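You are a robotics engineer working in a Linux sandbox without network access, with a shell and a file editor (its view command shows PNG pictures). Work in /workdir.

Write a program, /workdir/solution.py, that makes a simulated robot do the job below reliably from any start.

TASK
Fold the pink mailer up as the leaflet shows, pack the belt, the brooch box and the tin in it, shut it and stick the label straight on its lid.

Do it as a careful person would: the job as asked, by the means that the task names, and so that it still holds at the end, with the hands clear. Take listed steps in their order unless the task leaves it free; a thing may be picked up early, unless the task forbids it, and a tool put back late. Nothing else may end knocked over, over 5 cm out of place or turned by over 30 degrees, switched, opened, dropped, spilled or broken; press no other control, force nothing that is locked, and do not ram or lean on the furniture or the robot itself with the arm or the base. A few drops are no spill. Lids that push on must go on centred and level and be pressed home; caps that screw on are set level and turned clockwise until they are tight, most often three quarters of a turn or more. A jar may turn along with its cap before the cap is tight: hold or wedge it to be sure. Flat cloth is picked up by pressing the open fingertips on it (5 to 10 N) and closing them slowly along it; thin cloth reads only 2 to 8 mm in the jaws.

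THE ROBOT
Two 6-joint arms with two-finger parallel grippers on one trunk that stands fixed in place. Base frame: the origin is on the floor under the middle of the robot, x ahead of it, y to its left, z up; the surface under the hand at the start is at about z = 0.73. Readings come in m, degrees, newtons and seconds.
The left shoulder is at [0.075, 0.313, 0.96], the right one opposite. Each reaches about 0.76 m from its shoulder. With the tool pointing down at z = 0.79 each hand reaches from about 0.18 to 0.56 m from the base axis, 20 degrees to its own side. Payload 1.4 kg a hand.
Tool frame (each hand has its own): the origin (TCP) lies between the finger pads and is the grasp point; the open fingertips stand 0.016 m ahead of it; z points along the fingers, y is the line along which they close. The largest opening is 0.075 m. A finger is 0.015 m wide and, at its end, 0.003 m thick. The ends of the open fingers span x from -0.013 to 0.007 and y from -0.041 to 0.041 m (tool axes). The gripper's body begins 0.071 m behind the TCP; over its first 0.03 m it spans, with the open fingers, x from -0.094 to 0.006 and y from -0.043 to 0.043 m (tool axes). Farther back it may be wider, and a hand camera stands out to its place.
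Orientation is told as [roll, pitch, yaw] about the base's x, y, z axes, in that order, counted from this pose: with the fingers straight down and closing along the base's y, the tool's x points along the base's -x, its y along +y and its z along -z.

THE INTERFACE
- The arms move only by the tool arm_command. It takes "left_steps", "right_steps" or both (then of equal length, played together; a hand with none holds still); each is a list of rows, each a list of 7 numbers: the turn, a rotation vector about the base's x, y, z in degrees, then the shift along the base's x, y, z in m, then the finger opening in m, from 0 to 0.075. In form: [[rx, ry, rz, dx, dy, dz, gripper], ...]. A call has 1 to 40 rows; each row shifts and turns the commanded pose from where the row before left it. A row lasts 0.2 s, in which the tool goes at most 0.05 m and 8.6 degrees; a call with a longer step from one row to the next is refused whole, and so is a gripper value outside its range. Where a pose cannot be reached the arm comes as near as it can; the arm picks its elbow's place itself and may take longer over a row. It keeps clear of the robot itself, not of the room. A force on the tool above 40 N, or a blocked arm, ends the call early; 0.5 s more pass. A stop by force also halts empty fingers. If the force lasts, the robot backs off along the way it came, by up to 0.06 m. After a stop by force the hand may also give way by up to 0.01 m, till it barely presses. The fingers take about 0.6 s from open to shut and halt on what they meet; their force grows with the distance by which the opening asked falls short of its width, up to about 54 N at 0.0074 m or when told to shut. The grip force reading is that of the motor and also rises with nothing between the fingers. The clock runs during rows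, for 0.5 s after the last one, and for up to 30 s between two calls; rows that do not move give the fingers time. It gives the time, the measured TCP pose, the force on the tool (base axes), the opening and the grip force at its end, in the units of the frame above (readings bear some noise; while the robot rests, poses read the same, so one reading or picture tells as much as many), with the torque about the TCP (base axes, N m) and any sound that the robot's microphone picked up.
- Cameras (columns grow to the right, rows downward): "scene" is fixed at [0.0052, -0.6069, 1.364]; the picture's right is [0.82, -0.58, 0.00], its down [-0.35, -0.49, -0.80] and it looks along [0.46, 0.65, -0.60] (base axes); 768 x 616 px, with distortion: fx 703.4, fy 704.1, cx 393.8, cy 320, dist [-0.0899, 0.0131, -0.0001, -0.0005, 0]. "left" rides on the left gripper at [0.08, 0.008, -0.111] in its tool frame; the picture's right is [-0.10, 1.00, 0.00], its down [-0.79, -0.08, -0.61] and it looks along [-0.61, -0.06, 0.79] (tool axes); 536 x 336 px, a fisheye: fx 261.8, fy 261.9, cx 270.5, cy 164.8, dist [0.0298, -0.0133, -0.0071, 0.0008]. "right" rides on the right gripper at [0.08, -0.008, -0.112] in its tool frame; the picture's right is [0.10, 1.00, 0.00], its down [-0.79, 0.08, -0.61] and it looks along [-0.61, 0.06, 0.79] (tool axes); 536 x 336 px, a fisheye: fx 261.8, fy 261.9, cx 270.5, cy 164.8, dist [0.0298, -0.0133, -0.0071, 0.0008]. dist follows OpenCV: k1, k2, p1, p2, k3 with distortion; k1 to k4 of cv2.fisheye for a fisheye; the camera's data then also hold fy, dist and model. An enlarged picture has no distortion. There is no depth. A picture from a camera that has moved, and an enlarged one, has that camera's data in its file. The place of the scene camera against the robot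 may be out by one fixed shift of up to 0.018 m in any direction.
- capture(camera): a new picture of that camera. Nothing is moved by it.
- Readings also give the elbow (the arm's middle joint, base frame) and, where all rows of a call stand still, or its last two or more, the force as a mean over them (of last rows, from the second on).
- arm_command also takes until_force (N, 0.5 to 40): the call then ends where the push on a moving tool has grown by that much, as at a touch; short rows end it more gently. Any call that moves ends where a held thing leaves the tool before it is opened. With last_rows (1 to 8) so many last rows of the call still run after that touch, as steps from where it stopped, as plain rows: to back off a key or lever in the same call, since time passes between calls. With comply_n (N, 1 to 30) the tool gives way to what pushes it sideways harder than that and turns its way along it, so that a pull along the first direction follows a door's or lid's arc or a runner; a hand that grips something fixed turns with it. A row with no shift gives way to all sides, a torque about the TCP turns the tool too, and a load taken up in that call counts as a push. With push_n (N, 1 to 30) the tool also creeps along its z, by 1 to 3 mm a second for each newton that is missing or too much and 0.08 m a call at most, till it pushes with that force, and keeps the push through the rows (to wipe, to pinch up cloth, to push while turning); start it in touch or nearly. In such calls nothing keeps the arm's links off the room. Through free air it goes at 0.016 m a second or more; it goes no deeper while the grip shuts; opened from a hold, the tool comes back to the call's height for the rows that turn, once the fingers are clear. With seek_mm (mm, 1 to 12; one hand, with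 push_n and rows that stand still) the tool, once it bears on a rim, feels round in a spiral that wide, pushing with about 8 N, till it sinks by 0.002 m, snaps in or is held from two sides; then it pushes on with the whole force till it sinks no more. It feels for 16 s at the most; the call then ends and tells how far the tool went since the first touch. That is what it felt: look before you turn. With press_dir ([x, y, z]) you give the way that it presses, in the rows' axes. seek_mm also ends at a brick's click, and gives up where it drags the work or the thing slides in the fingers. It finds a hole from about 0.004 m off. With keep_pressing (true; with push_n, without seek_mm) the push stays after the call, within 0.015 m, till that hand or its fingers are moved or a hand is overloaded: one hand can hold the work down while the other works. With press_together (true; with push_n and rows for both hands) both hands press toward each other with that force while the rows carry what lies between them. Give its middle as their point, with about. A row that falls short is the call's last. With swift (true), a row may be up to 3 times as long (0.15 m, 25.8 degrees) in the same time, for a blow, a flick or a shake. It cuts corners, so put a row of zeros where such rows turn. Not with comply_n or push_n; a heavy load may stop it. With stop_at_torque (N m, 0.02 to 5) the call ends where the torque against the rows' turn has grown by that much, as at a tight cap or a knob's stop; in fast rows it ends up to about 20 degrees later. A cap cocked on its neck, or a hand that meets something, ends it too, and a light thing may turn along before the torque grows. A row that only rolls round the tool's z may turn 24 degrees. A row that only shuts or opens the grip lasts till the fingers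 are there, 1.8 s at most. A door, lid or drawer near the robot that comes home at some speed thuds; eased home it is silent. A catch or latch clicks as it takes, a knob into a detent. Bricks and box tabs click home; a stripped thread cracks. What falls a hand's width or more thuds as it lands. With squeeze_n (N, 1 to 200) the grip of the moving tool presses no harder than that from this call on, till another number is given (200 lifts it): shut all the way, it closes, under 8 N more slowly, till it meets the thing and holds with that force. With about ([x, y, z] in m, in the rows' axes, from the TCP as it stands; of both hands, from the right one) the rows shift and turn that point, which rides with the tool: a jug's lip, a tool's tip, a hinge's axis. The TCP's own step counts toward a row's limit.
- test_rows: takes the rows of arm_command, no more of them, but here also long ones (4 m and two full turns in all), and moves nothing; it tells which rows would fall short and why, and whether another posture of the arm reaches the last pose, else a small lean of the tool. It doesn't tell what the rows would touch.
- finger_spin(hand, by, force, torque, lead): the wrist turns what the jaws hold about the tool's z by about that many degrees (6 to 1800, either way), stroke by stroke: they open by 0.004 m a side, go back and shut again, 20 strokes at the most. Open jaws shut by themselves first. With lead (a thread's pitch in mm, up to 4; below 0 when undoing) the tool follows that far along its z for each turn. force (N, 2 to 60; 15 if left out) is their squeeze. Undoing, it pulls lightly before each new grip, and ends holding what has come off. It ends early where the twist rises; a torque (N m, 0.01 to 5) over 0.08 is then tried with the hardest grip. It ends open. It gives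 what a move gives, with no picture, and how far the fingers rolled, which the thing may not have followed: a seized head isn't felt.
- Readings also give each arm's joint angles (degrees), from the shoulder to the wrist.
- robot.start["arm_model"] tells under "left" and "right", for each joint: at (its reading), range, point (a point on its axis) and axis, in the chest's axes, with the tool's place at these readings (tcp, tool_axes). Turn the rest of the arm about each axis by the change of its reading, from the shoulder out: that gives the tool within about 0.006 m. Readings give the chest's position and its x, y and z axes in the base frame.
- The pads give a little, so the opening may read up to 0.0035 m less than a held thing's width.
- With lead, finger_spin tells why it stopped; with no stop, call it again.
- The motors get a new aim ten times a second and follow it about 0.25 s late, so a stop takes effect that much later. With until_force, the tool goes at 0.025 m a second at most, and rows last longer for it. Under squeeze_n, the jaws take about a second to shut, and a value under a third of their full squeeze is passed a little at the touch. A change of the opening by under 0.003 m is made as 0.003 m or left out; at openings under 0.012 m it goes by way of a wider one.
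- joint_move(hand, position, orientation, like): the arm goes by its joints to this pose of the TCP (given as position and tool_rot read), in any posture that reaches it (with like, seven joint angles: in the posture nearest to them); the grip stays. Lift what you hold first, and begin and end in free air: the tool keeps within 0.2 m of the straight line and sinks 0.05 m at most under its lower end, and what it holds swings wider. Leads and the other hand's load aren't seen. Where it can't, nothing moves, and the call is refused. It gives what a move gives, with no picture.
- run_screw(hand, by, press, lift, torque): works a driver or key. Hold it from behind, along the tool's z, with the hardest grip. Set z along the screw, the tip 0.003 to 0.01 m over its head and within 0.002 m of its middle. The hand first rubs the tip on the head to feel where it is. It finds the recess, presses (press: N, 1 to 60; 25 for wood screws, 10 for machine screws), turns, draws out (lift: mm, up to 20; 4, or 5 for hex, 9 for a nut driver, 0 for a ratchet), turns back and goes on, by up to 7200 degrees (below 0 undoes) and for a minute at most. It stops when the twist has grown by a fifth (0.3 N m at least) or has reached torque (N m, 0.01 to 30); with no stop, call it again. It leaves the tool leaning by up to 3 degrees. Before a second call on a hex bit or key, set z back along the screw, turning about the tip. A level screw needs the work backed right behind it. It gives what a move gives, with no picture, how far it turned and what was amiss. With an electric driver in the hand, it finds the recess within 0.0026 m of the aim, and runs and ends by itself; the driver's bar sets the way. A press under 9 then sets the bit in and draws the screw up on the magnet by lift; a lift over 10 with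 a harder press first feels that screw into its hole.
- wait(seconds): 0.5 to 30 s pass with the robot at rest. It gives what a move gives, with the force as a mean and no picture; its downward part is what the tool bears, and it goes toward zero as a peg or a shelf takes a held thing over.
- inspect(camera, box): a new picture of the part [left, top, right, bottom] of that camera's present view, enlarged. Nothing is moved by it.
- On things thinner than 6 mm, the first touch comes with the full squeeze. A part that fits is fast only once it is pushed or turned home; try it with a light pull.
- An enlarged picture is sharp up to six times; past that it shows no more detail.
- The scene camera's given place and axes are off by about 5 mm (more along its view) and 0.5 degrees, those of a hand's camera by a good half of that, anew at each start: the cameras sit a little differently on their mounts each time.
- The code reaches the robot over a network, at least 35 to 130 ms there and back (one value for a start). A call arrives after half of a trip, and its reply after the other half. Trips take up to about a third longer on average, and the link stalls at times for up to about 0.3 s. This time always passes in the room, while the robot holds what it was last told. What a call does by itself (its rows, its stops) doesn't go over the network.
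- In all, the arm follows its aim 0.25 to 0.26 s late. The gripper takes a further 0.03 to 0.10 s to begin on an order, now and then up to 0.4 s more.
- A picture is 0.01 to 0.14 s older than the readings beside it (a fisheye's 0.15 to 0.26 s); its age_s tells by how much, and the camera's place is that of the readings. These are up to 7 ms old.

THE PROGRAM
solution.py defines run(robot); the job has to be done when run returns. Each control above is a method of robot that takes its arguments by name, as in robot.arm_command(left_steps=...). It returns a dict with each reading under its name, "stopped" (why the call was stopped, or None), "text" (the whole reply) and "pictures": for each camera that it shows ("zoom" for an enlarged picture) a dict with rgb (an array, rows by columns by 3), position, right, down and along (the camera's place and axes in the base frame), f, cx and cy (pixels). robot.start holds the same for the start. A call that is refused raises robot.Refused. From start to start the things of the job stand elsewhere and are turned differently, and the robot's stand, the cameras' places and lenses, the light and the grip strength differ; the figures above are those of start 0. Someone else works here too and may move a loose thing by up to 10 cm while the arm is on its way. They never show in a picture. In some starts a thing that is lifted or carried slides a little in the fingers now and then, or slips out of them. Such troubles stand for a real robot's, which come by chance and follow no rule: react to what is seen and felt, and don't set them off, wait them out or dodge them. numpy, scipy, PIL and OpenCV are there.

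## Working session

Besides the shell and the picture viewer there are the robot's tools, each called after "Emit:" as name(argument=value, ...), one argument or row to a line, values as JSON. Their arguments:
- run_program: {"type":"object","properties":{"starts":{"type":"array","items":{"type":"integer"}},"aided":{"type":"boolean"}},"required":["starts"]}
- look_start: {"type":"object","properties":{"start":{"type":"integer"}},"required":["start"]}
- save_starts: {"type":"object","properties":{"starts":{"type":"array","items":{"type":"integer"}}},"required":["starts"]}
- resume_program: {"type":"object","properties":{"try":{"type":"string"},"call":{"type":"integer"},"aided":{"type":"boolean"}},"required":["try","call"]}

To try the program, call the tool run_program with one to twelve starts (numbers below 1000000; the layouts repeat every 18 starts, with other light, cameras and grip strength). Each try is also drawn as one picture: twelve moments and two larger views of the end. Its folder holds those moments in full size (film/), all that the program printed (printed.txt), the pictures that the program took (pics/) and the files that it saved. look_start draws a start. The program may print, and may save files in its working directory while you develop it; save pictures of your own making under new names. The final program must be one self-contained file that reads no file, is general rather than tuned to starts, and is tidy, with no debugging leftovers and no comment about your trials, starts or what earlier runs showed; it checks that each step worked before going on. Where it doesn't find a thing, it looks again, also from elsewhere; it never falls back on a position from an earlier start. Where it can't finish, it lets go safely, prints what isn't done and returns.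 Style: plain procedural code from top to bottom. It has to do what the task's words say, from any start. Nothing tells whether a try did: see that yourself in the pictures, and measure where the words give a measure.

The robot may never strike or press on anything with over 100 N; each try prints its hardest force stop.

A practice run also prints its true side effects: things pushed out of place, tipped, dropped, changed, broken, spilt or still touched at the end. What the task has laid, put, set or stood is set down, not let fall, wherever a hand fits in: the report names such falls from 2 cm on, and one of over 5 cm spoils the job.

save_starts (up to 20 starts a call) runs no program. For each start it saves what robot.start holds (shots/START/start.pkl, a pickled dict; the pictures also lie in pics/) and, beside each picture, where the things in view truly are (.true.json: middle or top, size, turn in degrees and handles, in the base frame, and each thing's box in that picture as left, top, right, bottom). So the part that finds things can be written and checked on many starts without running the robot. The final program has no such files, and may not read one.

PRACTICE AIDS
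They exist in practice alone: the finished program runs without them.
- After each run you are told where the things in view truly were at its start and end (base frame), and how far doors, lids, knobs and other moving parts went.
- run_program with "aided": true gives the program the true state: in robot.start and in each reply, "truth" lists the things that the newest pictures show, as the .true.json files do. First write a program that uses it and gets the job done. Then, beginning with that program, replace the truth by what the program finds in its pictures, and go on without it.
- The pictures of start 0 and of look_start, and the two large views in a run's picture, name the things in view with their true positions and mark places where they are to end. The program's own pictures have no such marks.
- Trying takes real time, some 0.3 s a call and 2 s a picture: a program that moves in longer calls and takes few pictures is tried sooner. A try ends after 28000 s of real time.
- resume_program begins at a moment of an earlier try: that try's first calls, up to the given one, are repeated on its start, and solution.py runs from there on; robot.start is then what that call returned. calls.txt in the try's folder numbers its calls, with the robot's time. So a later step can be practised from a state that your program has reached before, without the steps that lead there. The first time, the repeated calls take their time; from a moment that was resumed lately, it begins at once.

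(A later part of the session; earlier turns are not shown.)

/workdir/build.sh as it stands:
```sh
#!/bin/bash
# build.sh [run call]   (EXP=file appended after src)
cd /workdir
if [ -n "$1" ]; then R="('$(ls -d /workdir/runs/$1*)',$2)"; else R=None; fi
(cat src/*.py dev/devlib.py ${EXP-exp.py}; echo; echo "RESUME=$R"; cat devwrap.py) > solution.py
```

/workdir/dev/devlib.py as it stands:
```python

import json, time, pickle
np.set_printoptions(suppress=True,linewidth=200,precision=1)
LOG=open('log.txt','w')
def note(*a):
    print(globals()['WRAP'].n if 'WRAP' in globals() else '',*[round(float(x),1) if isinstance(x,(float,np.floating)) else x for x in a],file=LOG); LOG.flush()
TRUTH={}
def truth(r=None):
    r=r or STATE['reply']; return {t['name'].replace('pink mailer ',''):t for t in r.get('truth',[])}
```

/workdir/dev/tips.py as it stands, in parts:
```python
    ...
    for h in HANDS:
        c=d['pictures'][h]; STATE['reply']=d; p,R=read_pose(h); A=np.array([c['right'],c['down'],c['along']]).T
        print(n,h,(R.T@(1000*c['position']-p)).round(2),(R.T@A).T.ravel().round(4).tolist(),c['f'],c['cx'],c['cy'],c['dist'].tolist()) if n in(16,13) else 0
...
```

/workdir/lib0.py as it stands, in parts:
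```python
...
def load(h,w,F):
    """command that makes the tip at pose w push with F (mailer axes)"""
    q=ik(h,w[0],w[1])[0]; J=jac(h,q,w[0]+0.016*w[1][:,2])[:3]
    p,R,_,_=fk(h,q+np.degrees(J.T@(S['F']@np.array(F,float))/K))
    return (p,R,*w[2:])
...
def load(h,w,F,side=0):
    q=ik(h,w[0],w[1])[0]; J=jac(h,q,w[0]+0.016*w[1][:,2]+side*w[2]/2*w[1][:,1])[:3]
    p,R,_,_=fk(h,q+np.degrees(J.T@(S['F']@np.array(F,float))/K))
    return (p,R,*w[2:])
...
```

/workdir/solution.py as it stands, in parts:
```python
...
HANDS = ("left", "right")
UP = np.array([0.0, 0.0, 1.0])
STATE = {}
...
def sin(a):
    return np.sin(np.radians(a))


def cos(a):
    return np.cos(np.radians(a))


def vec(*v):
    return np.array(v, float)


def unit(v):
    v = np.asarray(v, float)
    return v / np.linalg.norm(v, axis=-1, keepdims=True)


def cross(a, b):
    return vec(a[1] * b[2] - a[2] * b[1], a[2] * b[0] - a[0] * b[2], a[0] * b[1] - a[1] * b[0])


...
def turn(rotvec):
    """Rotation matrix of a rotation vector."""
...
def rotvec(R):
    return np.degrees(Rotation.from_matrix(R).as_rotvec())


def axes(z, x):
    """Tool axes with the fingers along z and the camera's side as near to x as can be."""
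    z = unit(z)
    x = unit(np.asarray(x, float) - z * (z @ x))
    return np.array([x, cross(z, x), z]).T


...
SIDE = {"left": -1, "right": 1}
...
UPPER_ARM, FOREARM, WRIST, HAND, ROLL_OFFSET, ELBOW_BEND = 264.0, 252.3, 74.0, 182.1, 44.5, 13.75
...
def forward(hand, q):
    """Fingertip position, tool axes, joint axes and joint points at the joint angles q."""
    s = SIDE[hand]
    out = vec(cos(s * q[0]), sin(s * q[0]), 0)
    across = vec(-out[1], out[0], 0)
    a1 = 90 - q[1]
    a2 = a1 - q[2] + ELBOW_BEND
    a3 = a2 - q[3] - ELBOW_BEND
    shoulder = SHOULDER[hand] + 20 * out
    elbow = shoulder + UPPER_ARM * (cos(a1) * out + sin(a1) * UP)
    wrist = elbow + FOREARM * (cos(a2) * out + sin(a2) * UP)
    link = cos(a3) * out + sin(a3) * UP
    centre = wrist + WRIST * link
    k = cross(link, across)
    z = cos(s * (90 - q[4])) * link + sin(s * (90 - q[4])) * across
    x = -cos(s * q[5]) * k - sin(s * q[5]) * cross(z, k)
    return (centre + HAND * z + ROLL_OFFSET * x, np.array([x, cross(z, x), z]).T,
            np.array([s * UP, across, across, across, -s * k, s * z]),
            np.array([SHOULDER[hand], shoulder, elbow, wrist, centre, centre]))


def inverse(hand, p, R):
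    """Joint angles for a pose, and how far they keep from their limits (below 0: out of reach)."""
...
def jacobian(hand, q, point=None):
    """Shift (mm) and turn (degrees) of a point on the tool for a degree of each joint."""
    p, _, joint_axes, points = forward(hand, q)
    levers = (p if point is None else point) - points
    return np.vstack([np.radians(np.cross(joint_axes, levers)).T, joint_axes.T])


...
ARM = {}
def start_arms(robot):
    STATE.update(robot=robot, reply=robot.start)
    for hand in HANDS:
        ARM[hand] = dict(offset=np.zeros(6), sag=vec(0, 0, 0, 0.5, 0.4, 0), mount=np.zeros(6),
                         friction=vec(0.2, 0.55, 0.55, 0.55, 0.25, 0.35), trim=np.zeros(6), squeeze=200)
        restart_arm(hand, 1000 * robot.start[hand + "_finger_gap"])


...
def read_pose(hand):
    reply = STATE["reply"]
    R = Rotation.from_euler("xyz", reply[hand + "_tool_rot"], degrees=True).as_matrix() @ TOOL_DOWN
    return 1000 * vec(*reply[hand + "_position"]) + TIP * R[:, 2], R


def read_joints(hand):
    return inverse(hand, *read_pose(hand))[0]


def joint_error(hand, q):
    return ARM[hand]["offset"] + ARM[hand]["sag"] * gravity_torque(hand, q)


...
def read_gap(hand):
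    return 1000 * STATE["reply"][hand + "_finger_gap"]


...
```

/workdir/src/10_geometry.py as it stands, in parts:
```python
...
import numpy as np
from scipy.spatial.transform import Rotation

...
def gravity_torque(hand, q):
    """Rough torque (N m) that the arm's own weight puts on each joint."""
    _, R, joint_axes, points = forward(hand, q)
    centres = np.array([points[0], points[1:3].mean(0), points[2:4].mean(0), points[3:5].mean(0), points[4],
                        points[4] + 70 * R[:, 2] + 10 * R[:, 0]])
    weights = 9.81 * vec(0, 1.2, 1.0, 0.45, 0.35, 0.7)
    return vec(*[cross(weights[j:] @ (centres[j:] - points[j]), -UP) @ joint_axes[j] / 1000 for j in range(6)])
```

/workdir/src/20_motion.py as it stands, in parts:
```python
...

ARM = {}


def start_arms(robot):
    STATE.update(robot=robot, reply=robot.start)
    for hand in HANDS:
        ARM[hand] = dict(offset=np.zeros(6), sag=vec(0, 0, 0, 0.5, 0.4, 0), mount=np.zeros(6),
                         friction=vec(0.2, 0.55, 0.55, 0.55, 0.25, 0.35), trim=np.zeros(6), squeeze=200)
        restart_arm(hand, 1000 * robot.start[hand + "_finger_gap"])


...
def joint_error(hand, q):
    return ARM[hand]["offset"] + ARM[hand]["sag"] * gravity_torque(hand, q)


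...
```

View /workdir/tmp/a.png

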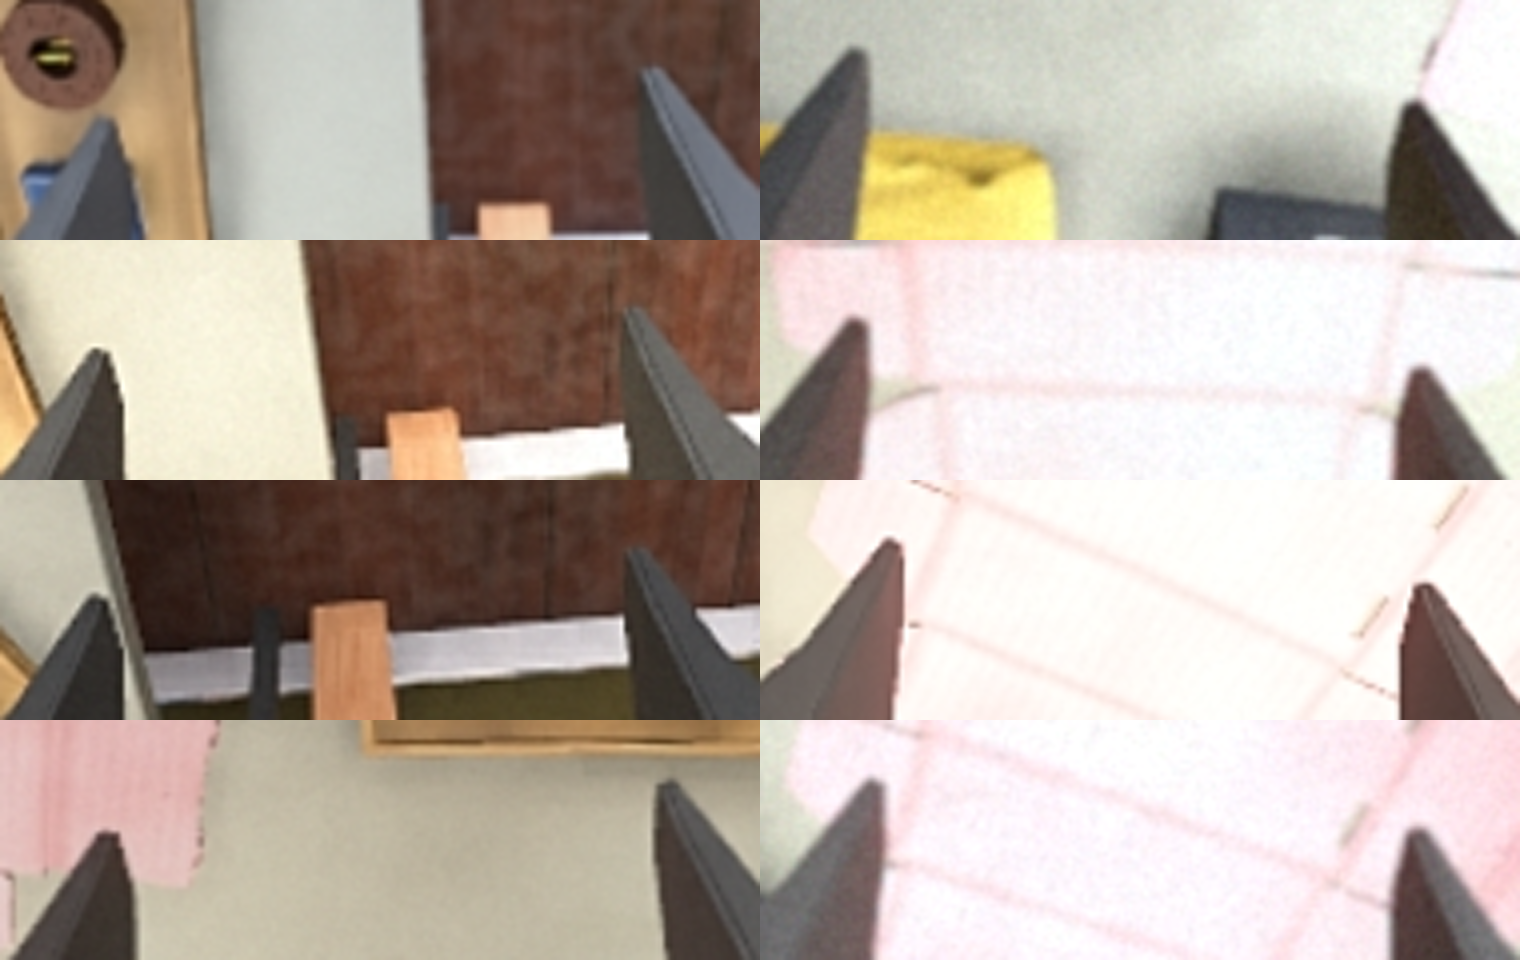

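```bash
cd /workdir && cat > src/30_model.py <<'E'


# ---------------------------------------------------------------- the mailer as hinged panels

CARD = 3.0
MAILER = dict(place=vec(380, -60, 730), yaw=-90.0, folds={})


def circle(x, y, radius, first, last, count):
    return [(x + radius * cos(a), y + radius * sin(a)) for a in np.linspace(first, last, count)]


def mirror(points, sx=1, sy=1):
    """Mirrored points, still anticlockwise."""
    return [(sx * x, sy * y) for x, y in points][::sx * sy]


def edge_samples(lines):
    """Points (x, y, dx, dy) about 4 mm apart along the lines."""
    samples = []
    for line in lines:
        for a, b in zip(np.array(line[:-1], float), np.array(line[1:], float)):
            count = max(1, round(np.linalg.norm(b - a) / 4))
            samples += [[*(a + (b - a) * (i + 0.5) / count), *unit(b - a)] for i in range(count)]
    return np.array(samples).reshape(-1, 4)


def blank_panels():
    """Each panel's parent, crease, outline and cut edges on the flat blank."""
    panels = {}

    def add(name, parent, crease, outline, cuts):
        panels[name] = dict(parent=parent, crease=vec(*crease, 0), outline=np.array(outline, float),
                            out=np.sign(vec(*crease, 0)), cuts=edge_samples(cuts))

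    slot = [(79.3, 16.8), (79.3, 39.5), (84.3, 39.5), (84.3, 16.8), (79.3, 16.8)]
    rim = [(-85, -114.7), *circle(0, -114.7, 11, 180, 0, 7), (85, -114.7)]
    tuck = [(72.5, 218.5), *circle(52, 253, 20.5, 0, 90, 5)]
    tuck += mirror(tuck, -1)
    ear = [(85, 57), (130.5, 57), (134.3, 61.5), (134.3, 96.8), (109.5, 111.2), (85, 112.4)]
    wing = [(77.5, 117.5), (85, 118.7), (96.7, 124.4), (109.5, 135.4), (120.3, 148.7), (128.6, 162), (128.6, 194),
            (77.5, 212.4)]
    outer = [(88, -55.3), (149.5, -55.3), (149.5, 55.3), (88, 55.3)]
    inner = [(156.5, -51), (214.5, -48.2), (214.5, 48.2), (156.5, 51)]
    add("base", None, (0, 0), [(-88, -54), (88, -54), (88, 54), (-88, 54)],
        [mirror(slot, sx, sy) for sx in (1, -1) for sy in (1, -1)])
    add("front wall", "base", (0, -54), [(-85, -54), *rim, (85, -54)], [rim])
    add("back wall", "base", (0, 54), [(85, 54), (85, 115), (-85, 115), (-85, 54)], [])
    add("lid", "back wall", (0, 115), [(77.5, 115), (77.5, 218.5), (-77.5, 218.5), (-77.5, 115)], [])
    add("tuck", "lid", (0, 218.5), tuck, [tuck])
    for side, s in SIDE.items():
        add(side + " front ear", "front wall", (85 * s, 0), mirror(ear, s, -1), [mirror(ear, s, -1)])
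        add(side + " back ear", "back wall", (85 * s, 0), mirror(ear, s), [mirror(ear, s)])
        add(side + " lid wing", "lid", (77.5 * s, 0), mirror(wing, s), [mirror(wing, s)])
        add(side + " outer wall", "base", (88 * s, 0), mirror(outer, s),
            [mirror([(95, -55.3), outer[1]], s, sy) for sy in (1, -1)])
        add(side + " wall top", side + " outer wall", (149.5 * s, 0),
            mirror([(149.5, -51), inner[0], inner[3], (149.5, 51)], s), [])
        add(side + " inner wall", side + " wall top", (156.5 * s, 0), mirror(inner, s),
            [mirror(inner[:2] + [(214.5, -39)], s, sy) for sy in (1, -1)] + [mirror([(214.5, -16), (214.5, 16)], s)])
    return panels


PANELS = blank_panels()


def panel_frames(mailer):
    """For each panel (R, t): a point of the flat blank's middle plane lies at R @ point + t."""
    frames = {"base": (turn(mailer["yaw"] * UP), mailer["place"] + CARD / 2 * UP)}
    for name, panel in PANELS.items():
        if panel["parent"]:
            R0, t0 = frames[panel["parent"]]
            R = turn(cross(panel["out"], UP) * mailer["folds"].get(name, 0))
            frames[name] = (R0 @ R, t0 + R0 @ (panel["crease"] - R @ panel["crease"]))
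    return frames


def within(outline, points):
    a, b = outline, np.roll(outline, -1, 0)
    x, y = points[:, :1], points[:, 1:2]
    crossing = x < (b[:, 0] - a[:, 0]) * (y - a[:, 1]) / (b[:, 1] - a[:, 1] + 1e-9) + a[:, 0]
    return (((a[:, 1] > y) != (b[:, 1] > y)) & crossing).sum(1) % 2 == 1


def first_hit(frames, eye, points):
    """Where the rays from the eye first meet card: 1 at the points themselves, infinite if nowhere."""
    nearest = np.full(len(points), np.inf)
    for name, (R, t) in frames.items():
        e, q = (eye - t) @ R, (points - t) @ R
        along = (np.sign(e[2]) * CARD / 2 - e[2]) / (q[:, 2] - e[2] + 1e-9)
        met = (along > 0) & within(PANELS[name]["outline"], e + along[:, None] * (q - e))
        nearest = np.where(met, np.minimum(along, nearest), nearest)
    return nearest


def on_mailer(*point):
    return MAILER["place"] + along_mailer(*point)


def along_mailer(*direction):
    return turn(MAILER["yaw"] * UP) @ vec(*direction)


def in_mailer(point):
    return (point - MAILER["place"]) @ turn(MAILER["yaw"] * UP)


# ---------------------------------------------------------------- room for the hands

def gripper_balls():
    """Rows (x, y, z, radius, finger) that roughly fill the shut gripper, from its fingertips."""
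    balls = []
    for z, half in ((-3, 1.6), (-10, 2.3), (-19, 3.4), (-30, 5), (-42, 7.5), (-55, 10.5), (-70, 13.5)):
        far = np.interp(-z, (0, 51, 71), (-6, -55, -94))
        for x in np.linspace(6 - half, far + half, 2 + int((6 - far) / 18)):
            balls += [(x, s * half, z, half, s) for s in (1, -1)]
    balls += [(x, y, -102, 17, 0) for x in (-9, -33, -56, -79) for y in (-27, 0, 27)]
    balls += [(-ROLL_OFFSET, 0, z, 36, 0) for z in (-130, -155, -182)]
    balls += [(x, 0, -140, 12, 0) for x in (5, 30, 55)] + [(84, 0, -135, 24, 0)]
    return np.array(balls)


GRIPPER = gripper_balls()
ROOM = {"robot": (vec(0, 0, 870), 0.0, vec(145, 480, 28))}      # boxes: middle, yaw, half size


def arm_balls(hand, way):
    """Middles and radii of balls round the gripper, the wrist and the forearm."""
    local = GRIPPER[:, :3] + np.outer(GRIPPER[:, 4], (0, way["gap"] / 2, 0))
    elbow, wrist, centre = forward(hand, inverse(hand, way["p"], way["R"])[0])[3][2:5]
    links = [(wrist + centre) / 2] + [wrist + t * (elbow - wrist) for t in (0, 0.2, 0.4, 0.6)]
    return np.vstack([way["p"] + local @ way["R"].T, links]), np.r_[GRIPPER[:, 3], [42] * len(links)]


def box_distance(box, points):
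    middle, yaw, half = box
    return np.linalg.norm(np.maximum(np.abs((points - middle) @ turn(yaw * UP)) - half, 0), axis=1)


def room_clearance(hand, way):
    middles, radii = arm_balls(hand, way)
    return min((box_distance(box, middles) - radii).min() for box in ROOM.values())


def hand_clearance(ways):
    (a, ra), (b, rb) = (arm_balls(hand, ways[hand]) for hand in HANDS)
    return (np.linalg.norm(a[:, None] - b, axis=2) - ra[:, None] - rb).min()
E
cat > src/40_vision.py <<'E'


# ---------------------------------------------------------------- pictures

def camera_pose(view):
    """Where a hand's camera truly was, by the present calibration."""
    hand, q = view["camera"], view["q"]
    p, R = forward(hand, q + joint_error(hand, q))[:2]
    mount = ARM[hand]["mount"]
    return p + R @ (view["mounted"][0] + mount[:3]), R @ turn(mount[3:]) @ view["mounted"][1]


def take(camera):
    view = dict(STATE["robot"].capture(camera=camera)["pictures"][camera], camera=camera)
    u, _, v = np.linalg.svd(np.array([view["right"], view["down"], view["along"]]).T)
    view.update(eye=1000 * np.array(view["position"]), axes=u @ v)
    if camera in HANDS:
        p, R = read_pose(camera)
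        view.update(q=read_joints(camera), gap=read_gap(camera), mounted=(R.T @ (view["eye"] - p), R.T @ view["axes"]))
        view["eye"], view["axes"] = camera_pose(view)
    add_features(view)
    return view


def add_features(view):
    """'pink' is high on the card; 'hidden' marks the border and what is as dark as a gripper."""
    rgb = view["rgb"].astype(np.float32)
    pink = cv2.GaussianBlur((rgb[..., 0] + rgb[..., 2]) / 2 - 0.8 * rgb[..., 1], (0, 0), 0.8)
    light = cv2.GaussianBlur(rgb.mean(2), (0, 0), 1.5)
    dark = (light < 0.5 * np.median(light[pink >= np.percentile(pink, 90)])).astype(np.uint8)
    hidden = cv2.dilate(cv2.morphologyEx(dark, cv2.MORPH_OPEN, np.ones((7, 7))), np.ones((9, 9)))
    hidden[:2] = hidden[-2:] = hidden[:, :2] = hidden[:, -2:] = 1
    view.update(pink=pink, hidden=hidden.astype(np.float32))


def project(view, points, eye=None, camera_axes=None):
    """Pixels of points; far outside the picture for those that the lens cannot see."""
    q = (points - (view["eye"] if eye is None else eye)) @ (view["axes"] if camera_axes is None else camera_axes)
    radius = np.hypot(q[..., 0], q[..., 1]) + 1e-9
    angle = np.arctan2(radius, q[..., 2])
    k = view.get("dist", np.zeros(5))
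    if view.get("model") == "fisheye":
        seen, t = angle < 1.25, angle
        scale = t * (1 + k[0] * t ** 2 + k[1] * t ** 4 + k[2] * t ** 6 + k[3] * t ** 8) / radius
    else:
        seen, t = angle < 0.9, np.tan(angle)
        scale = t * (1 + k[0] * t ** 2 + k[1] * t ** 4 + k[4] * t ** 6) / radius
    scale = np.where(seen, scale, 5 / radius)
    return np.stack([view["f"] * scale * q[..., 0] + view["cx"],
                     view.get("fy", view["f"]) * scale * q[..., 1] + view["cy"]], -1)


def sample(image, pixels):
    flat = pixels.reshape(len(pixels), -1, 2).astype(np.float32)
    values = cv2.remap(image, flat[..., 0], flat[..., 1], cv2.INTER_LINEAR, borderMode=cv2.BORDER_REPLICATE)
    return values.reshape(pixels.shape[:-1] + image.shape[2:])


def plane_grid(xs, ys, z):
    x, y = np.meshgrid(xs, ys, indexing="ij")
    return np.stack([x, y, np.full_like(x, z, dtype=float)], -1)


# ---------------------------------------------------------------- finding the flat blank

def search_blank(view):
    """(score, place, yaw) of the flat blank, to a few centimetres."""
    cell = 5.0
    grid = plane_grid(np.arange(0, 900, cell), np.arange(-650, 550, cell), MAILER["place"][2])
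    pixels = project(view, grid)
    rgb = sample(view["rgb"], pixels).astype(np.float32)
    seen = (sample(view["hidden"], pixels) < 0.5).astype(np.float32)
    pink = ((rgb[..., 0] + rgb[..., 2]) / 2 - rgb[..., 1]) / (rgb.mean(2) + 20)
    pink = np.clip(pink - np.percentile(pink[seen > 0], 35), 0, 0.07) * seen
    best = (0.0, MAILER["place"], MAILER["yaw"])
    for yaw in np.arange(-150.0, -29, 4):
        inside = np.zeros((131, 131), np.float32)
        for panel in PANELS.values():
            corners = panel["outline"] @ turn(yaw * UP)[:2, :2].T / cell + 65
            cv2.fillPoly(inside, [np.round(corners[:, ::-1]).astype(np.int32)], 1)
        around = cv2.dilate(inside, np.ones((13, 13))) - inside
        sums = [cv2.filter2D(image, -1, mask, borderType=cv2.BORDER_CONSTANT)
                for mask in (inside, around) for image in (pink, seen)]
        score = (sums[0] / (sums[1] + 50) - sums[2] / (sums[3] + 50)) * np.sqrt(np.abs(sums[1] * sums[3]))
        at = np.unravel_index(score.argmax(), score.shape)
        if score[at] > best[0]:
            best = (float(score[at]), grid[at], yaw)
    return best


def cut_edges(mailer, eye):
    """Points on the cut edges that the eye sees, steps along and out from them, and which have no card behind."""
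    frames = panel_frames(mailer)
    points, along, out, slots = [], [], [], []
    for name, (R, t) in frames.items():
        cuts = PANELS[name]["cuts"]
        face = np.sign((eye - t) @ R[:, 2]) * CARD / 2 * R[:, 2]
        points.append(cuts[:, :2] @ R[:, :2].T + t + face)
        along.append(cuts[:, 2:] @ R[:, :2].T)
        out.append((cuts[:, :1:-1] * (1, -1)) @ R[:, :2].T)
        slots += [name == "base"] * len(cuts)
    points, along, out = np.vstack(points), np.vstack(along), np.vstack(out)
    seen = first_hit(frames, eye, points - 0.3 * out) > 0.99
    free = np.isinf(first_hit(frames, eye, points + 4 * out)) | slots
    return points[seen], along[seen], out[seen], free[seen]


def edge_pixels(view, points, along, out, eye=None, camera_axes=None):
    """Pixels of edge points and the edges' outward normals in the picture."""
    pixels, ahead, beside = (project(view, points + step, eye, camera_axes) for step in (0, along, out))
    normals = unit((ahead - pixels)[:, ::-1] * (1, -1) + 1e-9)
    return pixels, normals * np.where(((beside - pixels) * normals).sum(1) < 0, -1, 1)[:, None]


def nearest_drop(view, pixels, normals, reach):
    """Along each normal, how far off the picture's pink falls most steeply, and by how much."""
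    steps = np.arange(-reach - 1, reach + 1.1, 0.5)
    line = pixels[:, None] + steps[:, None] * normals[:, None]
    profile = np.mean([sample(view["pink"], line + k * normals[:, None, ::-1] * (1, -1)) for k in (-1, 0, 1)], 0)
    steps = steps[2:-2]
    drop = (profile[:, :-4] - profile[:, 4:]) * (1 - sample(view["hidden"], line[:, 2:-2]))
    best = np.clip((drop * np.exp(-0.5 * (steps / reach) ** 2)).argmax(1), 1, len(steps) - 2)
    before, peak, after = (drop[np.arange(len(best)), best + k] for k in (-1, 0, 1))
    shift = 0.25 * np.clip((before - after) / np.minimum(before - 2 * peak + after, -1e-6), -2, 2)
    return steps[best] + shift, peak * (sample(view["hidden"], pixels) < 0.1)


def locate_camera(view, doubt):
    """Fit the camera's pose to the flat blank's edges. Gives (eye, axes, covariance), or None."""
    eye, camera_axes = view["eye"], view["axes"]
    points, along, out, free = cut_edges(MAILER, eye)
    soft = cv2.GaussianBlur(view["pink"], (0, 0), 3)

    def contrast(swing):
        pixels, normals = edge_pixels(view, points[free], along[free], out[free], eye, camera_axes @ turn(swing))
        a, b = pixels - 4 * normals, pixels + 4 * normals
        return ((sample(soft, a) - sample(soft, b)) * (1 - sample(view["hidden"], a)) * (1 - sample(view["hidden"], b))).sum()

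    swings = np.arange(-doubt, doubt + 0.1, 1.5)
    camera_axes = camera_axes @ turn(max(((a, b, c) for a in swings for b in swings for c in swings[::2]), key=contrast))
    prior = np.diag(4 / vec(12, 12, 12, 3, 3, 3) ** 2)
    for reach in (12, 8, 5, 3, 3):
        pixels, normals = edge_pixels(view, points, along, out, eye, camera_axes)
        shift, drop = nearest_drop(view, pixels, normals, reach)
        if (drop > 0).sum() < 80:
            return None
        use = (drop > max(1.5, 0.25 * np.percentile(drop[drop > 0], 85))) & (free | (reach <= 3))
        found = (pixels + shift[:, None] * normals)[use]

        def misses(x):
            return ((project(view, points[use], eye + x[:3], turn(x[3:]) @ camera_axes) - found) * normals[use]).sum(1)

        for _ in range(4):
            miss = misses(np.zeros(6))
            slope = np.array([(misses(0.01 * e) - miss) / 0.01 for e in np.eye(6)]).T
            weighted = slope / (1 + (miss / max(0.5, reach / 5)) ** 2)[:, None]
            information = weighted.T @ slope + prior
            x = -np.linalg.solve(information, weighted.T @ miss + prior @ np.r_[eye - view["eye"], 0, 0, 0])
            eye, camera_axes = eye + x[:3], turn(x[3:]) @ camera_axes
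    if (np.abs(miss) < 1).sum() < max(90, 0.72 * len(miss)):
        return None
    return eye, camera_axes, 2 * np.linalg.inv(information)


def fingertip_corner(view, side):
    """The corner of a fingertip that the hand's own camera sees against what lies ahead, in tool axes."""
    return vec(6.0, side * (view["gap"] / 2 + 1.5), 0)


def find_fingertip(view, side):
    """Pixel of an open fingertip, if it stands out against a light ground."""
    u, v = np.round(project(view, fingertip_corner(view, side), *view["mounted"])).astype(int)
    patch = view["rgb"][v - 20:v + 20, u - 24:u + 24].astype(np.float32).mean(2)
    patch = cv2.resize(patch, None, fx=4, fy=4, interpolation=cv2.INTER_CUBIC)
    finger, ground = np.percentile(patch[-24:], 8), np.median(patch[:60])
    if ground < 1.8 * finger or np.percentile(patch[:24], 2) < 0.7 * ground:
        return None
    dark = cv2.morphologyEx((patch < (finger + ground) / 2).astype(np.uint8), cv2.MORPH_OPEN, np.ones((9, 9)))
    parts = cv2.connectedComponents(dark)[1]
    rows, columns = np.nonzero(parts == np.bincount(parts[-1], dark[-1]).argmax())
    top = columns[rows < rows.min() + 12]
    if np.ptp(top) > 40:
        return None
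    return vec(u - 24 + (top.mean() - 1.5) / 4, v - 20 + (rows.min() - 2) / 4)


def adjust_arms(views):
    """Find the joints' offsets and sag, the cameras' mounts and the blank's place that explain all views."""
    from scipy.optimize import least_squares
    doubt = vec(2, 2, 2, 2, 2, 2, 0.15, 0.2, 0.4, 0.4, 0.4, 3, 3, 3, 0.3, 0.3, 0.3)
    usual = vec(0, 0, 0, 0, 0, 0, 0, 0, 0.5, 0.4, 0, 0, 0, 0, 0, 0, 0)
    place, yaw = MAILER["place"], MAILER["yaw"]
    tips = {}
    for view in views:
        for side, pixel in view["tips"].items():
            tips.setdefault((view["camera"], side), (view, []))[1].append(pixel)

    def misses(x):
        for hand, values in zip(HANDS, usual + doubt * x[4:].reshape(2, -1)):
            ARM[hand].update(offset=values[:6], sag=np.r_[0, values[6:11]], mount=values[11:])
        MAILER.update(place=place + x[:3] * (40, 40, 4), yaw=yaw + 8 * x[3])
        frame, out = turn(MAILER["yaw"] * UP), [x]
        for view in views:
            eye, camera_axes = camera_pose(view)
            seen_eye, seen_axes, whiten = view["seen"]
            miss = whiten @ np.r_[eye - on_mailer(*seen_eye), rotvec(camera_axes @ (frame @ seen_axes).T)]
            out.append(miss / (1 + miss @ miss / 25) ** 0.25)
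        for (hand, side), (view, pixels) in tips.items():
            mount, (eye, camera_axes) = ARM[hand]["mount"], view["mounted"]
            pixel = project(view, fingertip_corner(view, side), eye + mount[:3], turn(mount[3:]) @ camera_axes)
            out.append((pixel - np.median(pixels, 0)) / 0.6)
        return np.concatenate(out)

    misses(least_squares(misses, np.zeros(4 + 2 * len(doubt)), xtol=1e-4, ftol=1e-4).x)


def study(view, doubt):
    """Add to a hand's view where its camera stood on the blank and where its fingertips showed."""
    located = locate_camera(view, doubt)
    if located is None:
        return False
    eye, camera_axes, covariance = located
    play = jacobian(view["camera"], view["q"], eye) * vec(0.08, 0.08, 0.1, 0.15, 0.15, 0.15)
    whiten = np.linalg.cholesky(np.linalg.inv(covariance + play @ play.T + np.diag([0.1] * 3 + [0.002] * 3))).T
    view["seen"] = (in_mailer(eye), turn(-MAILER["yaw"] * UP) @ camera_axes, whiten)
    tips = {side: find_fingertip(view, side) for side in (1, -1) if view["gap"] > 70}
    view["tips"] = {side: pixel for side, pixel in tips.items() if pixel is not None}
    return True
E
cat > dev/t_search.py <<'E'
import os,glob;os.chdir('/workdir/tmp');exec(open('../solution.py').read())
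for n in range(18):
    d=pickle.load(open(f'/workdir/shots/{n}/start.pkl','rb'))
    T={t['name']:t for f in glob.glob(f'/workdir/shots/{n}/pics/*.true.json') for t in json.load(open(f))['things']}
    class Rb:
        start=d
        def capture(s,camera): return d
    start_arms(Rb()); m=T['pink mailer']; s=''
    for c in ('scene','right'):
        v=take(c); t0=time.time(); MAILER.update(place=vec(380,-60,730),yaw=-90.); sc,pl,yaw=search_blank(v)
        s+=f" | {c} {sc:5.0f} {(pl[:2]-1000*vec(*m['centre'][:2]))} {yaw-m['yaw']}"
        if c!='scene':
            MAILER.update(place=pl,yaw=yaw); ok=study(v,4.5); s+=f" {ok} {time.time()-t0:.1f}s {v.get('tips')}"
    print(n,s)
E
./build.sh; python3 dev/t_search.py
```

```text
0  | scene   202 [7. 9.] 0.0 | right    89 [ 7. 19.] 4.0 True 0.4s {1: array([340.9, 135.5]), -1: array([206.9, 124.5])}
1  | scene   125 [ 5. 16.] 0.0 | right   117 [ 5. 16.] 4.0 True 0.3s {1: array([337.9, 140.5])}
2  | scene    41 [418.  -2.] 51.0 | right    51 [403. 143.] -37.0 False 0.3s None
3  | scene   132 [ 8. -5.] 2.0 | right   146 [ 8. 10.] 2.0 True 0.3s {1: array([339.2, 137. ]), -1: array([202.4, 124.8])}
4  | scene   133 [-14.  -1.] 0.0 | right   120 [1. 4.] 0.0 True 0.3s {1: array([338.2, 136.5]), -1: array([204., 125.])}
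5  | scene   160 [25. -7.] 0.0 | right   148 [-5.  3.] 0.0 True 0.3s {1: array([341.4, 135.2]), -1: array([206. , 123.2])}
6  | scene    65 [92. 72.] 18.0 | right   168 [-13.  -3.] -2.0 True 0.4s {1: array([333.3, 135.8]), -1: array([199.9, 124.2])}
7  | scene   171 [-6.  7.] 1.0 | right    85 [-6.  2.] 1.0 True 0.4s {1: array([341.4, 138.8]), -1: array([200.4, 127. ])}
8  | scene   196 [  4. -16.] -2.0 | right    53 [-61.   4.] 2.0 True 0.3s {1: array([339. , 138.2]), -1: array([202.6, 127. ])}
9  | scene   105 [13. 14.] -2.0 | right   102 [ -7. -16.] 2.0 True 0.4s {-1: array([196.9, 128. ])}
10  | scene   137 [  0. -17.] -1.0 | right    90 [  5. -27.] -1.0 True 0.4s {1: array([338.6, 141.8]), -1: array([205. , 130.2])}
11  | scene   158 [16. 12.] 1.0 | right   102 [-9. 17.] 1.0 True 0.3s {1: array([338.3, 138.5]), -1: array([208.7, 127.2])}
12  | scene    73 [  3. -28.] 6.0 | right   137 [ 8. -3.] 2.0 True 0.4s {1: array([333.7, 139.5]), -1: array([196. , 127.8])}
13  | scene   137 [3. 6.] -2.0 | right   117 [ 3. -4.] 2.0 True 0.4s {1: array([340. , 141.8]), -1: array([198.2, 129.2])}
14  | scene    91 [ 7. 18.] 0.0 | right   138 [ 2. 23.] 4.0 True 0.3s {1: array([342.1, 139.5]), -1: array([206.2, 127.8])}
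15  | scene   163 [ 8. -9.] 3.0 | right    57 [13.  1.] -1.0 True 0.3s {1: array([339.8, 135. ]), -1: array([204.2, 123.2])}
16  | scene   199 [ 11. -10.] 1.0 | right    42 [-14.   5.] 1.0 True 0.3s {1: array([338.2, 135. ]), -1: array([198., 122.])}
17  | scene   181 [18.  2.] -1.0 | right    33 [  8. -18.] -1.0 True 0.4s {1: array([336.1, 139. ]), -1: array([195.3, 127. ])}
```

```bash
cd /workdir && cat > dev/t_ba.py <<'E'
import os,glob;os.chdir('/workdir/tmp');exec(open('../solution.py').read())
np.set_printoptions(precision=2)
for n in (16,13):
    d=pickle.load(open(f'/workdir/shots/{n}/start.pkl','rb')); m,rec=pickle.load(open(f'/workdir/runs/016_start{n}/cal.pkl','rb'))
    class Rb:
        start=d
        def capture(s,camera): return s.cur
    rb=Rb(); start_arms(rb); MAILER.update(place=vec(*(1000*vec(*m['centre'][:2])),730),yaw=m['yaw']); V=[]
    for h,r,c,cmd in rec:
        STATE['reply']=r; rb.cur={'pictures':{h:c}}; v=take(h)
        if study(v,6): V.append(v)
    print(n,len(V),'of',len(rec))
    def report(V):
        for h in HANDS:
            E=[]
            for v in V:
                if v['camera']==h:
                    e,A=camera_pose(v); se,sA,_=v['seen']; sA=turn(MAILER['yaw']*UP)@sA; l=A.T@(forward(h,v['q']+joint_error(h,v['q']))[0]-e)
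                    E.append(np.r_[on_mailer(*se)+sA@l-(e+A@l),rotvec(sA@A.T)])
            print('  ',h,np.sqrt((np.array(E)**2).mean(0)),'mount',ARM[h]['mount'],'sag',ARM[h]['sag'])
        print('  ',MAILER['place'],MAILER['yaw'])
    t0=time.time(); adjust_arms(V); print(time.time()-t0); report(V)
    STATE['reply']=d; rb.cur=d
    for h in HANDS:
        v=take(h); mo=ARM[h]['mount']
        for s in (1,-1):
            px=find_fingertip(v,s)
            if px is not None: print('   tip',h,s,px-project(v,fingertip_corner(v,s),v['mounted'][0]+mo[:3],turn(mo[3:])@v['mounted'][1]))
    adjust_arms(V[::3]); report(V)
E
python3 dev/t_ba.py
```

```text
16 44 of 44
2.4278512001037598
   left [0.49 1.09 1.76 0.19 0.13 0.17] mount [ 0.69  0.19  1.89  0.03 -0.3  -0.  ] sag [0.   0.05 0.12 0.48 0.32 0.01]
   right [0.4  0.85 0.58 0.19 0.1  0.15] mount [-3.5   2.11  1.41 -0.   -0.14 -0.02] sag [0.   0.07 0.07 0.36 0.38 0.03]
   [407.51 -89.4  733.04] -97.74253866327548
   tip right 1 [0.45 4.23]
   tip right -1 [-1.54  2.94]
   left [0.63 1.27 2.03 0.2  0.12 0.17] mount [ 1.38  0.21  1.45  0.09 -0.25 -0.02] sag [ 0.    0.04  0.    0.59  0.36 -0.04]
   right [0.82 0.82 0.84 0.2  0.13 0.16] mount [-2.93  1.61  1.03  0.02 -0.06 -0.  ] sag [ 0.    0.06  0.08  0.4   0.42 -0.05]
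   [406.74 -89.21 734.12] -97.76146839015573
13 41 of 42
1.922123670578003
   left [1.05 0.93 0.94 0.13 0.08 0.13] mount [ 0.84  2.75 -1.18 -0.04  0.03 -0.08] sag [0.   0.08 0.06 0.49 0.54 0.05]
   right [0.47 1.04 1.08 0.27 0.14 0.23] mount [-1.23  1.1   5.84 -0.06  0.    0.  ] sag [0.   0.06 0.08 0.44 0.25 0.04]
   [350.01 -66.85 730.39] -88.72668679188963
   tip left -1 [-19.28  -6.39]
   tip right 1 [0.33 3.03]
   tip right -1 [-1.56  1.82]
   left [1.14 1.39 0.96 0.1  0.1  0.13] mount [ 0.58  2.45 -0.13  0.01  0.01 -0.07] sag [0.   0.07 0.05 0.5  0.34 0.03]
   right [0.56 1.06 1.26 0.3  0.1  0.25] mount [-1.05  0.96  6.01 -0.06 -0.05  0.  ] sag [0.   0.03 0.06 0.43 0.18 0.02]
   [350.28 -68.01 730.12] -88.83236946905355
```

```bash
cd /workdir && cat >> dev/t_ba.py <<'E'
    adjust_arms(V)
    for h in HANDS:
        rows=[]
        for v in V:
            if v['camera']==h:
                e,A=camera_pose(v); se,sA,_=v['seen']; sA=turn(MAILER['yaw']*UP)@sA
                dq=np.linalg.solve(jacobian(h,v['q'],e),np.r_[on_mailer(*se)-e,rotvec(sA@A.T)])
                rows.append(np.r_[gravity_torque(h,v['q']),dq+ARM[h]['sag']*gravity_torque(h,v['q'])])
        PL.append(np.array(rows))
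im=np.full((800,1500,3),255,'u1')
for i,r in enumerate(PL):
    for j in range(6):
        x=r[:,j]; y=r[:,6+j]; lo,hi=x.min(),x.max()+1e-6
        cv2.rectangle(im,(j*250,i*200),(j*250+249,i*200+199),(0,0,0)); cv2.putText(im,f'{lo:.2f}..{hi:.2f}',(j*250+4,i*200+14),0,0.45,(0,0,0))
        for a,b in zip(x,y): cv2.circle(im,(int(j*250+10+230*(a-lo)/(hi-lo)),int(i*200+100-(b-y.mean())*80)),3,(0,0,200),-1)
cv2.imwrite('a.png',im)
E
sed -i '2a PL=[]' dev/t_ba.py; python3 dev/t_ba.py >/dev/null
```

```text
(no output)
```

View /workdir/tmp/a.png

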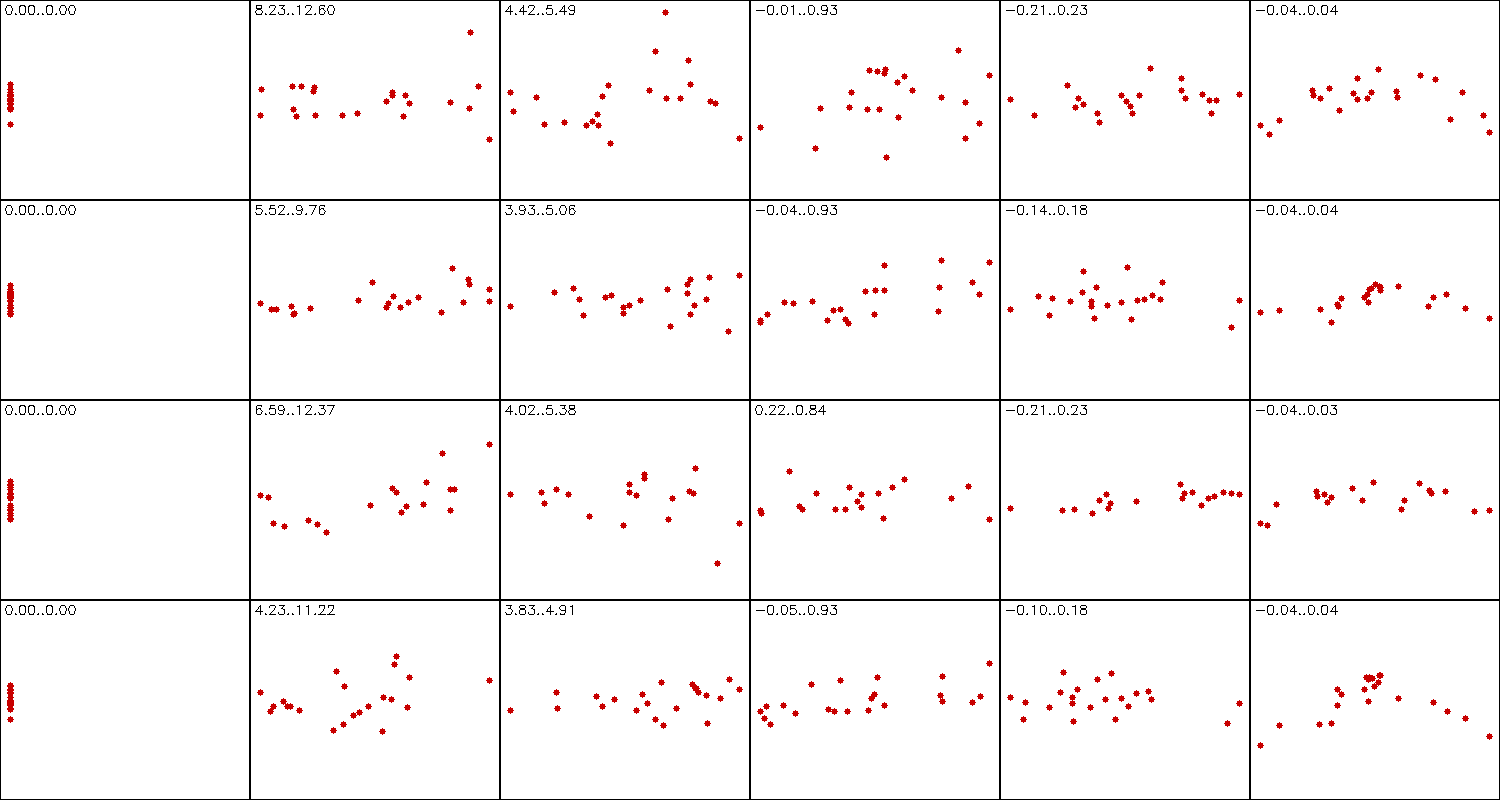

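```bash
cd /workdir && python3 - <<'E'
import re
s=open('src/20_motion.py').read()
s=s.replace('''    return ARM[hand]["offset"] + ARM[hand]["sag"] * gravity_torque(hand, q)''','''    """By how much the joints truly stand off their readings."""
    offset, odd, even, sag = ARM[hand]["errors"]
    return offset + odd * sin(q - JOINT_MIDDLE) + even * (cos(q - JOINT_MIDDLE) - 1) + sag * gravity_torque(hand, q)''')
s=s.replace('offset=np.zeros(6), sag=vec(0, 0, 0, 0.5, 0.4, 0), mount=np.zeros(6),','errors=USUAL_ERRORS[:4], mount=USUAL_ERRORS[4],')
s=s.replace('ARM = {}\n','''ARM = {}
JOINT_MIDDLE = vec(30, 40, 70, 60, 90, 0)
# Rows: the joints' offsets, their two once-a-turn terms, their sag for each N m, and the camera's mount.
USUAL_ERRORS = np.array([[0] * 6, [0] * 6, [0] * 6, [0, 0.06, 0.07, 0.45, 0.4, 0], [0] * 6], float)
ERROR_SPREAD = np.array([[2] * 6, [0.4] * 6, [0.4] * 6, [0, 0.03, 0.05, 0.2, 0.2, 0], [3, 3, 3, 0.3, 0.3, 0.3]])
''')
open('src/20_motion.py','w').write(s)
s=open('src/40_vision.py').read()
s=s.replace('''    from scipy.optimize import least_squares
    doubt = vec(2, 2, 2, 2, 2, 2, 0.15, 0.2, 0.4, 0.4, 0.4, 3, 3, 3, 0.3, 0.3, 0.3)
    usual = vec(0, 0, 0, 0, 0, 0, 0, 0, 0.5, 0.4, 0, 0, 0, 0, 0, 0, 0)
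''','')
s=s.replace('''usual + doubt * x[4:].reshape(2, -1)):
            ARM[hand].update(offset=values[:6], sag=np.r_[0, values[6:11]], mount=values[11:])''','''USUAL_ERRORS + ERROR_SPREAD * x[4:].reshape(2, 5, 6)):
            ARM[hand].update(errors=values[:4], mount=values[4])''')
s=s.replace('np.zeros(4 + 2 * len(doubt))','np.zeros(4 + 2 * USUAL_ERRORS.size)')
s=s.replace('vec(6.0, side * (view["gap"] / 2 + 1.5), 0)','vec(4.3, side * (view["gap"] / 2 + 2.0), 0)')
s=s.replace('''    if np.ptp(top) > 40:
        return None
    return vec(u - 24 + (top.mean() - 1.5) / 4, v - 20 + (rows.min() - 2) / 4)''','''    off = vec((top.mean() - 1.5) / 4 - 24, (rows.min() - 2) / 4 - 20)
    return vec(u, v) + off if np.ptp(top) <= 40 and np.linalg.norm(off) < 14 else None''')
open('src/40_vision.py','w').write(s)
s=open('src/10_geometry.py').read()
s=s.replace('from scipy.spatial','from scipy.optimize import least_squares\nfrom scipy.spatial')
open('src/10_geometry.py','w').write(s)
s=open('dev/t_ba.py').read()
s=s[:s.index("    adjust_arms(V)\n    for h in HANDS:\n        rows")].replace("ARM[h]['sag']","ARM[h]['errors'][3]")+"    print(np.array([ARM[h]['errors'][:3].ravel() for h in HANDS]))\n    adjust_arms(V[::2]); report(V[1::2])\n"
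open('dev/t_ba.py','w').write(s)
E
./build.sh; python3 dev/t_ba.py
```

```text
16 44 of 44
4.076192140579224
   left [0.48 0.86 1.73 0.17 0.13 0.19] mount [ 0.53  0.25  1.36  0.02 -0.32 -0.01] sag [0.   0.06 0.08 0.4  0.39 0.  ]
   right [0.38 0.81 0.59 0.17 0.11 0.14] mount [-3.56  2.03  1.16  0.01 -0.14 -0.02] sag [0.   0.06 0.07 0.4  0.39 0.  ]
   [407.8  -89.21 733.54] -97.72715264532076
   tip right 1 [0.2 1.9]
   tip right -1 [-1.12  0.63]
   left [0.65 1.31 2.   0.19 0.12 0.18] mount [ 1.48  0.23  1.59  0.08 -0.24 -0.02] sag [0.   0.06 0.07 0.47 0.39 0.  ]
   right [0.77 0.71 0.83 0.19 0.14 0.15] mount [-3.19  1.44  0.99  0.03 -0.1   0.  ] sag [0.   0.06 0.07 0.44 0.4  0.  ]
   [406.68 -88.89 734.46] -97.7319730071956
[[-2.18 -1.04  0.8   2.98 -1.98  0.63  0.04 -0.04 -0.01 -0.06  0.07  0.01 -0.04  0.01 -0.15 -0.15  0.03 -0.07]
 [ 1.81 -1.56  0.77 -0.47  1.26  1.3  -0.2   0.06 -0.01  0.06 -0.09  0.11  0.    0.03  0.01  0.05 -0.    0.13]]
   left [0.58 1.56 1.74 0.2  0.15 0.2 ] mount [ 1.28  0.24  1.52  0.02 -0.31 -0.01] sag [0.   0.06 0.07 0.45 0.39 0.  ]
   right [0.45 1.08 0.65 0.23 0.09 0.18] mount [-3.69  2.23  0.83 -0.02 -0.15 -0.02] sag [0.   0.06 0.07 0.4  0.39 0.  ]
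   [408.24 -88.63 733.33] -97.67835997337349
13 41 of 42
3.3686273097991943
   left [0.67 0.67 0.91 0.14 0.06 0.11] mount [ 0.66  2.89 -2.67 -0.06 -0.04 -0.08] sag [0.   0.07 0.07 0.39 0.41 0.  ]
   right [0.45 0.86 1.04 0.26 0.13 0.23] mount [-1.39  0.99  5.34 -0.05  0.02  0.  ] sag [0.   0.05 0.07 0.45 0.38 0.  ]
   [350.76 -66.73 731.4 ] -88.73100402959568
   tip right 1 [0.12 1.03]
   tip right -1 [-1.24 -0.18]
   left [0.83 1.24 0.94 0.1  0.08 0.13] mount [ 0.72  2.44 -1.52 -0.02 -0.02 -0.07] sag [0.   0.06 0.07 0.43 0.39 0.  ]
   right [0.54 1.01 1.19 0.29 0.11 0.25] mount [-1.12  0.91  5.32 -0.04 -0.    0.  ] sag [0.   0.05 0.07 0.45 0.36 0.  ]
   [350.54 -68.28 731.12] -88.85546371116163
[[ 1.09 -0.61 -0.45 -1.25  2.21  1.01 -0.48 -0.06  0.02  0.02 -0.01 -0.01  0.14 -0.04  0.07 -0.06 -0.05  0.13]
 [-0.57 -0.67  0.28 -0.74  0.15  0.89 -0.11 -0.05 -0.1   0.05  0.27 -0.1   0.09 -0.11 -0.03  0.03  0.1  -0.05]]
   left [0.8  1.01 0.62 0.13 0.11 0.09] mount [ 0.77  2.85 -2.98 -0.02 -0.01 -0.08] sag [0.   0.07 0.07 0.39 0.43 0.  ]
   right [0.5  0.91 1.05 0.26 0.18 0.3 ] mount [-1.67  0.82  5.09 -0.05  0.07  0.01] sag [0.   0.06 0.06 0.43 0.41 0.  ]
   [351.29 -66.08 731.9 ] -88.70489787359708
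```

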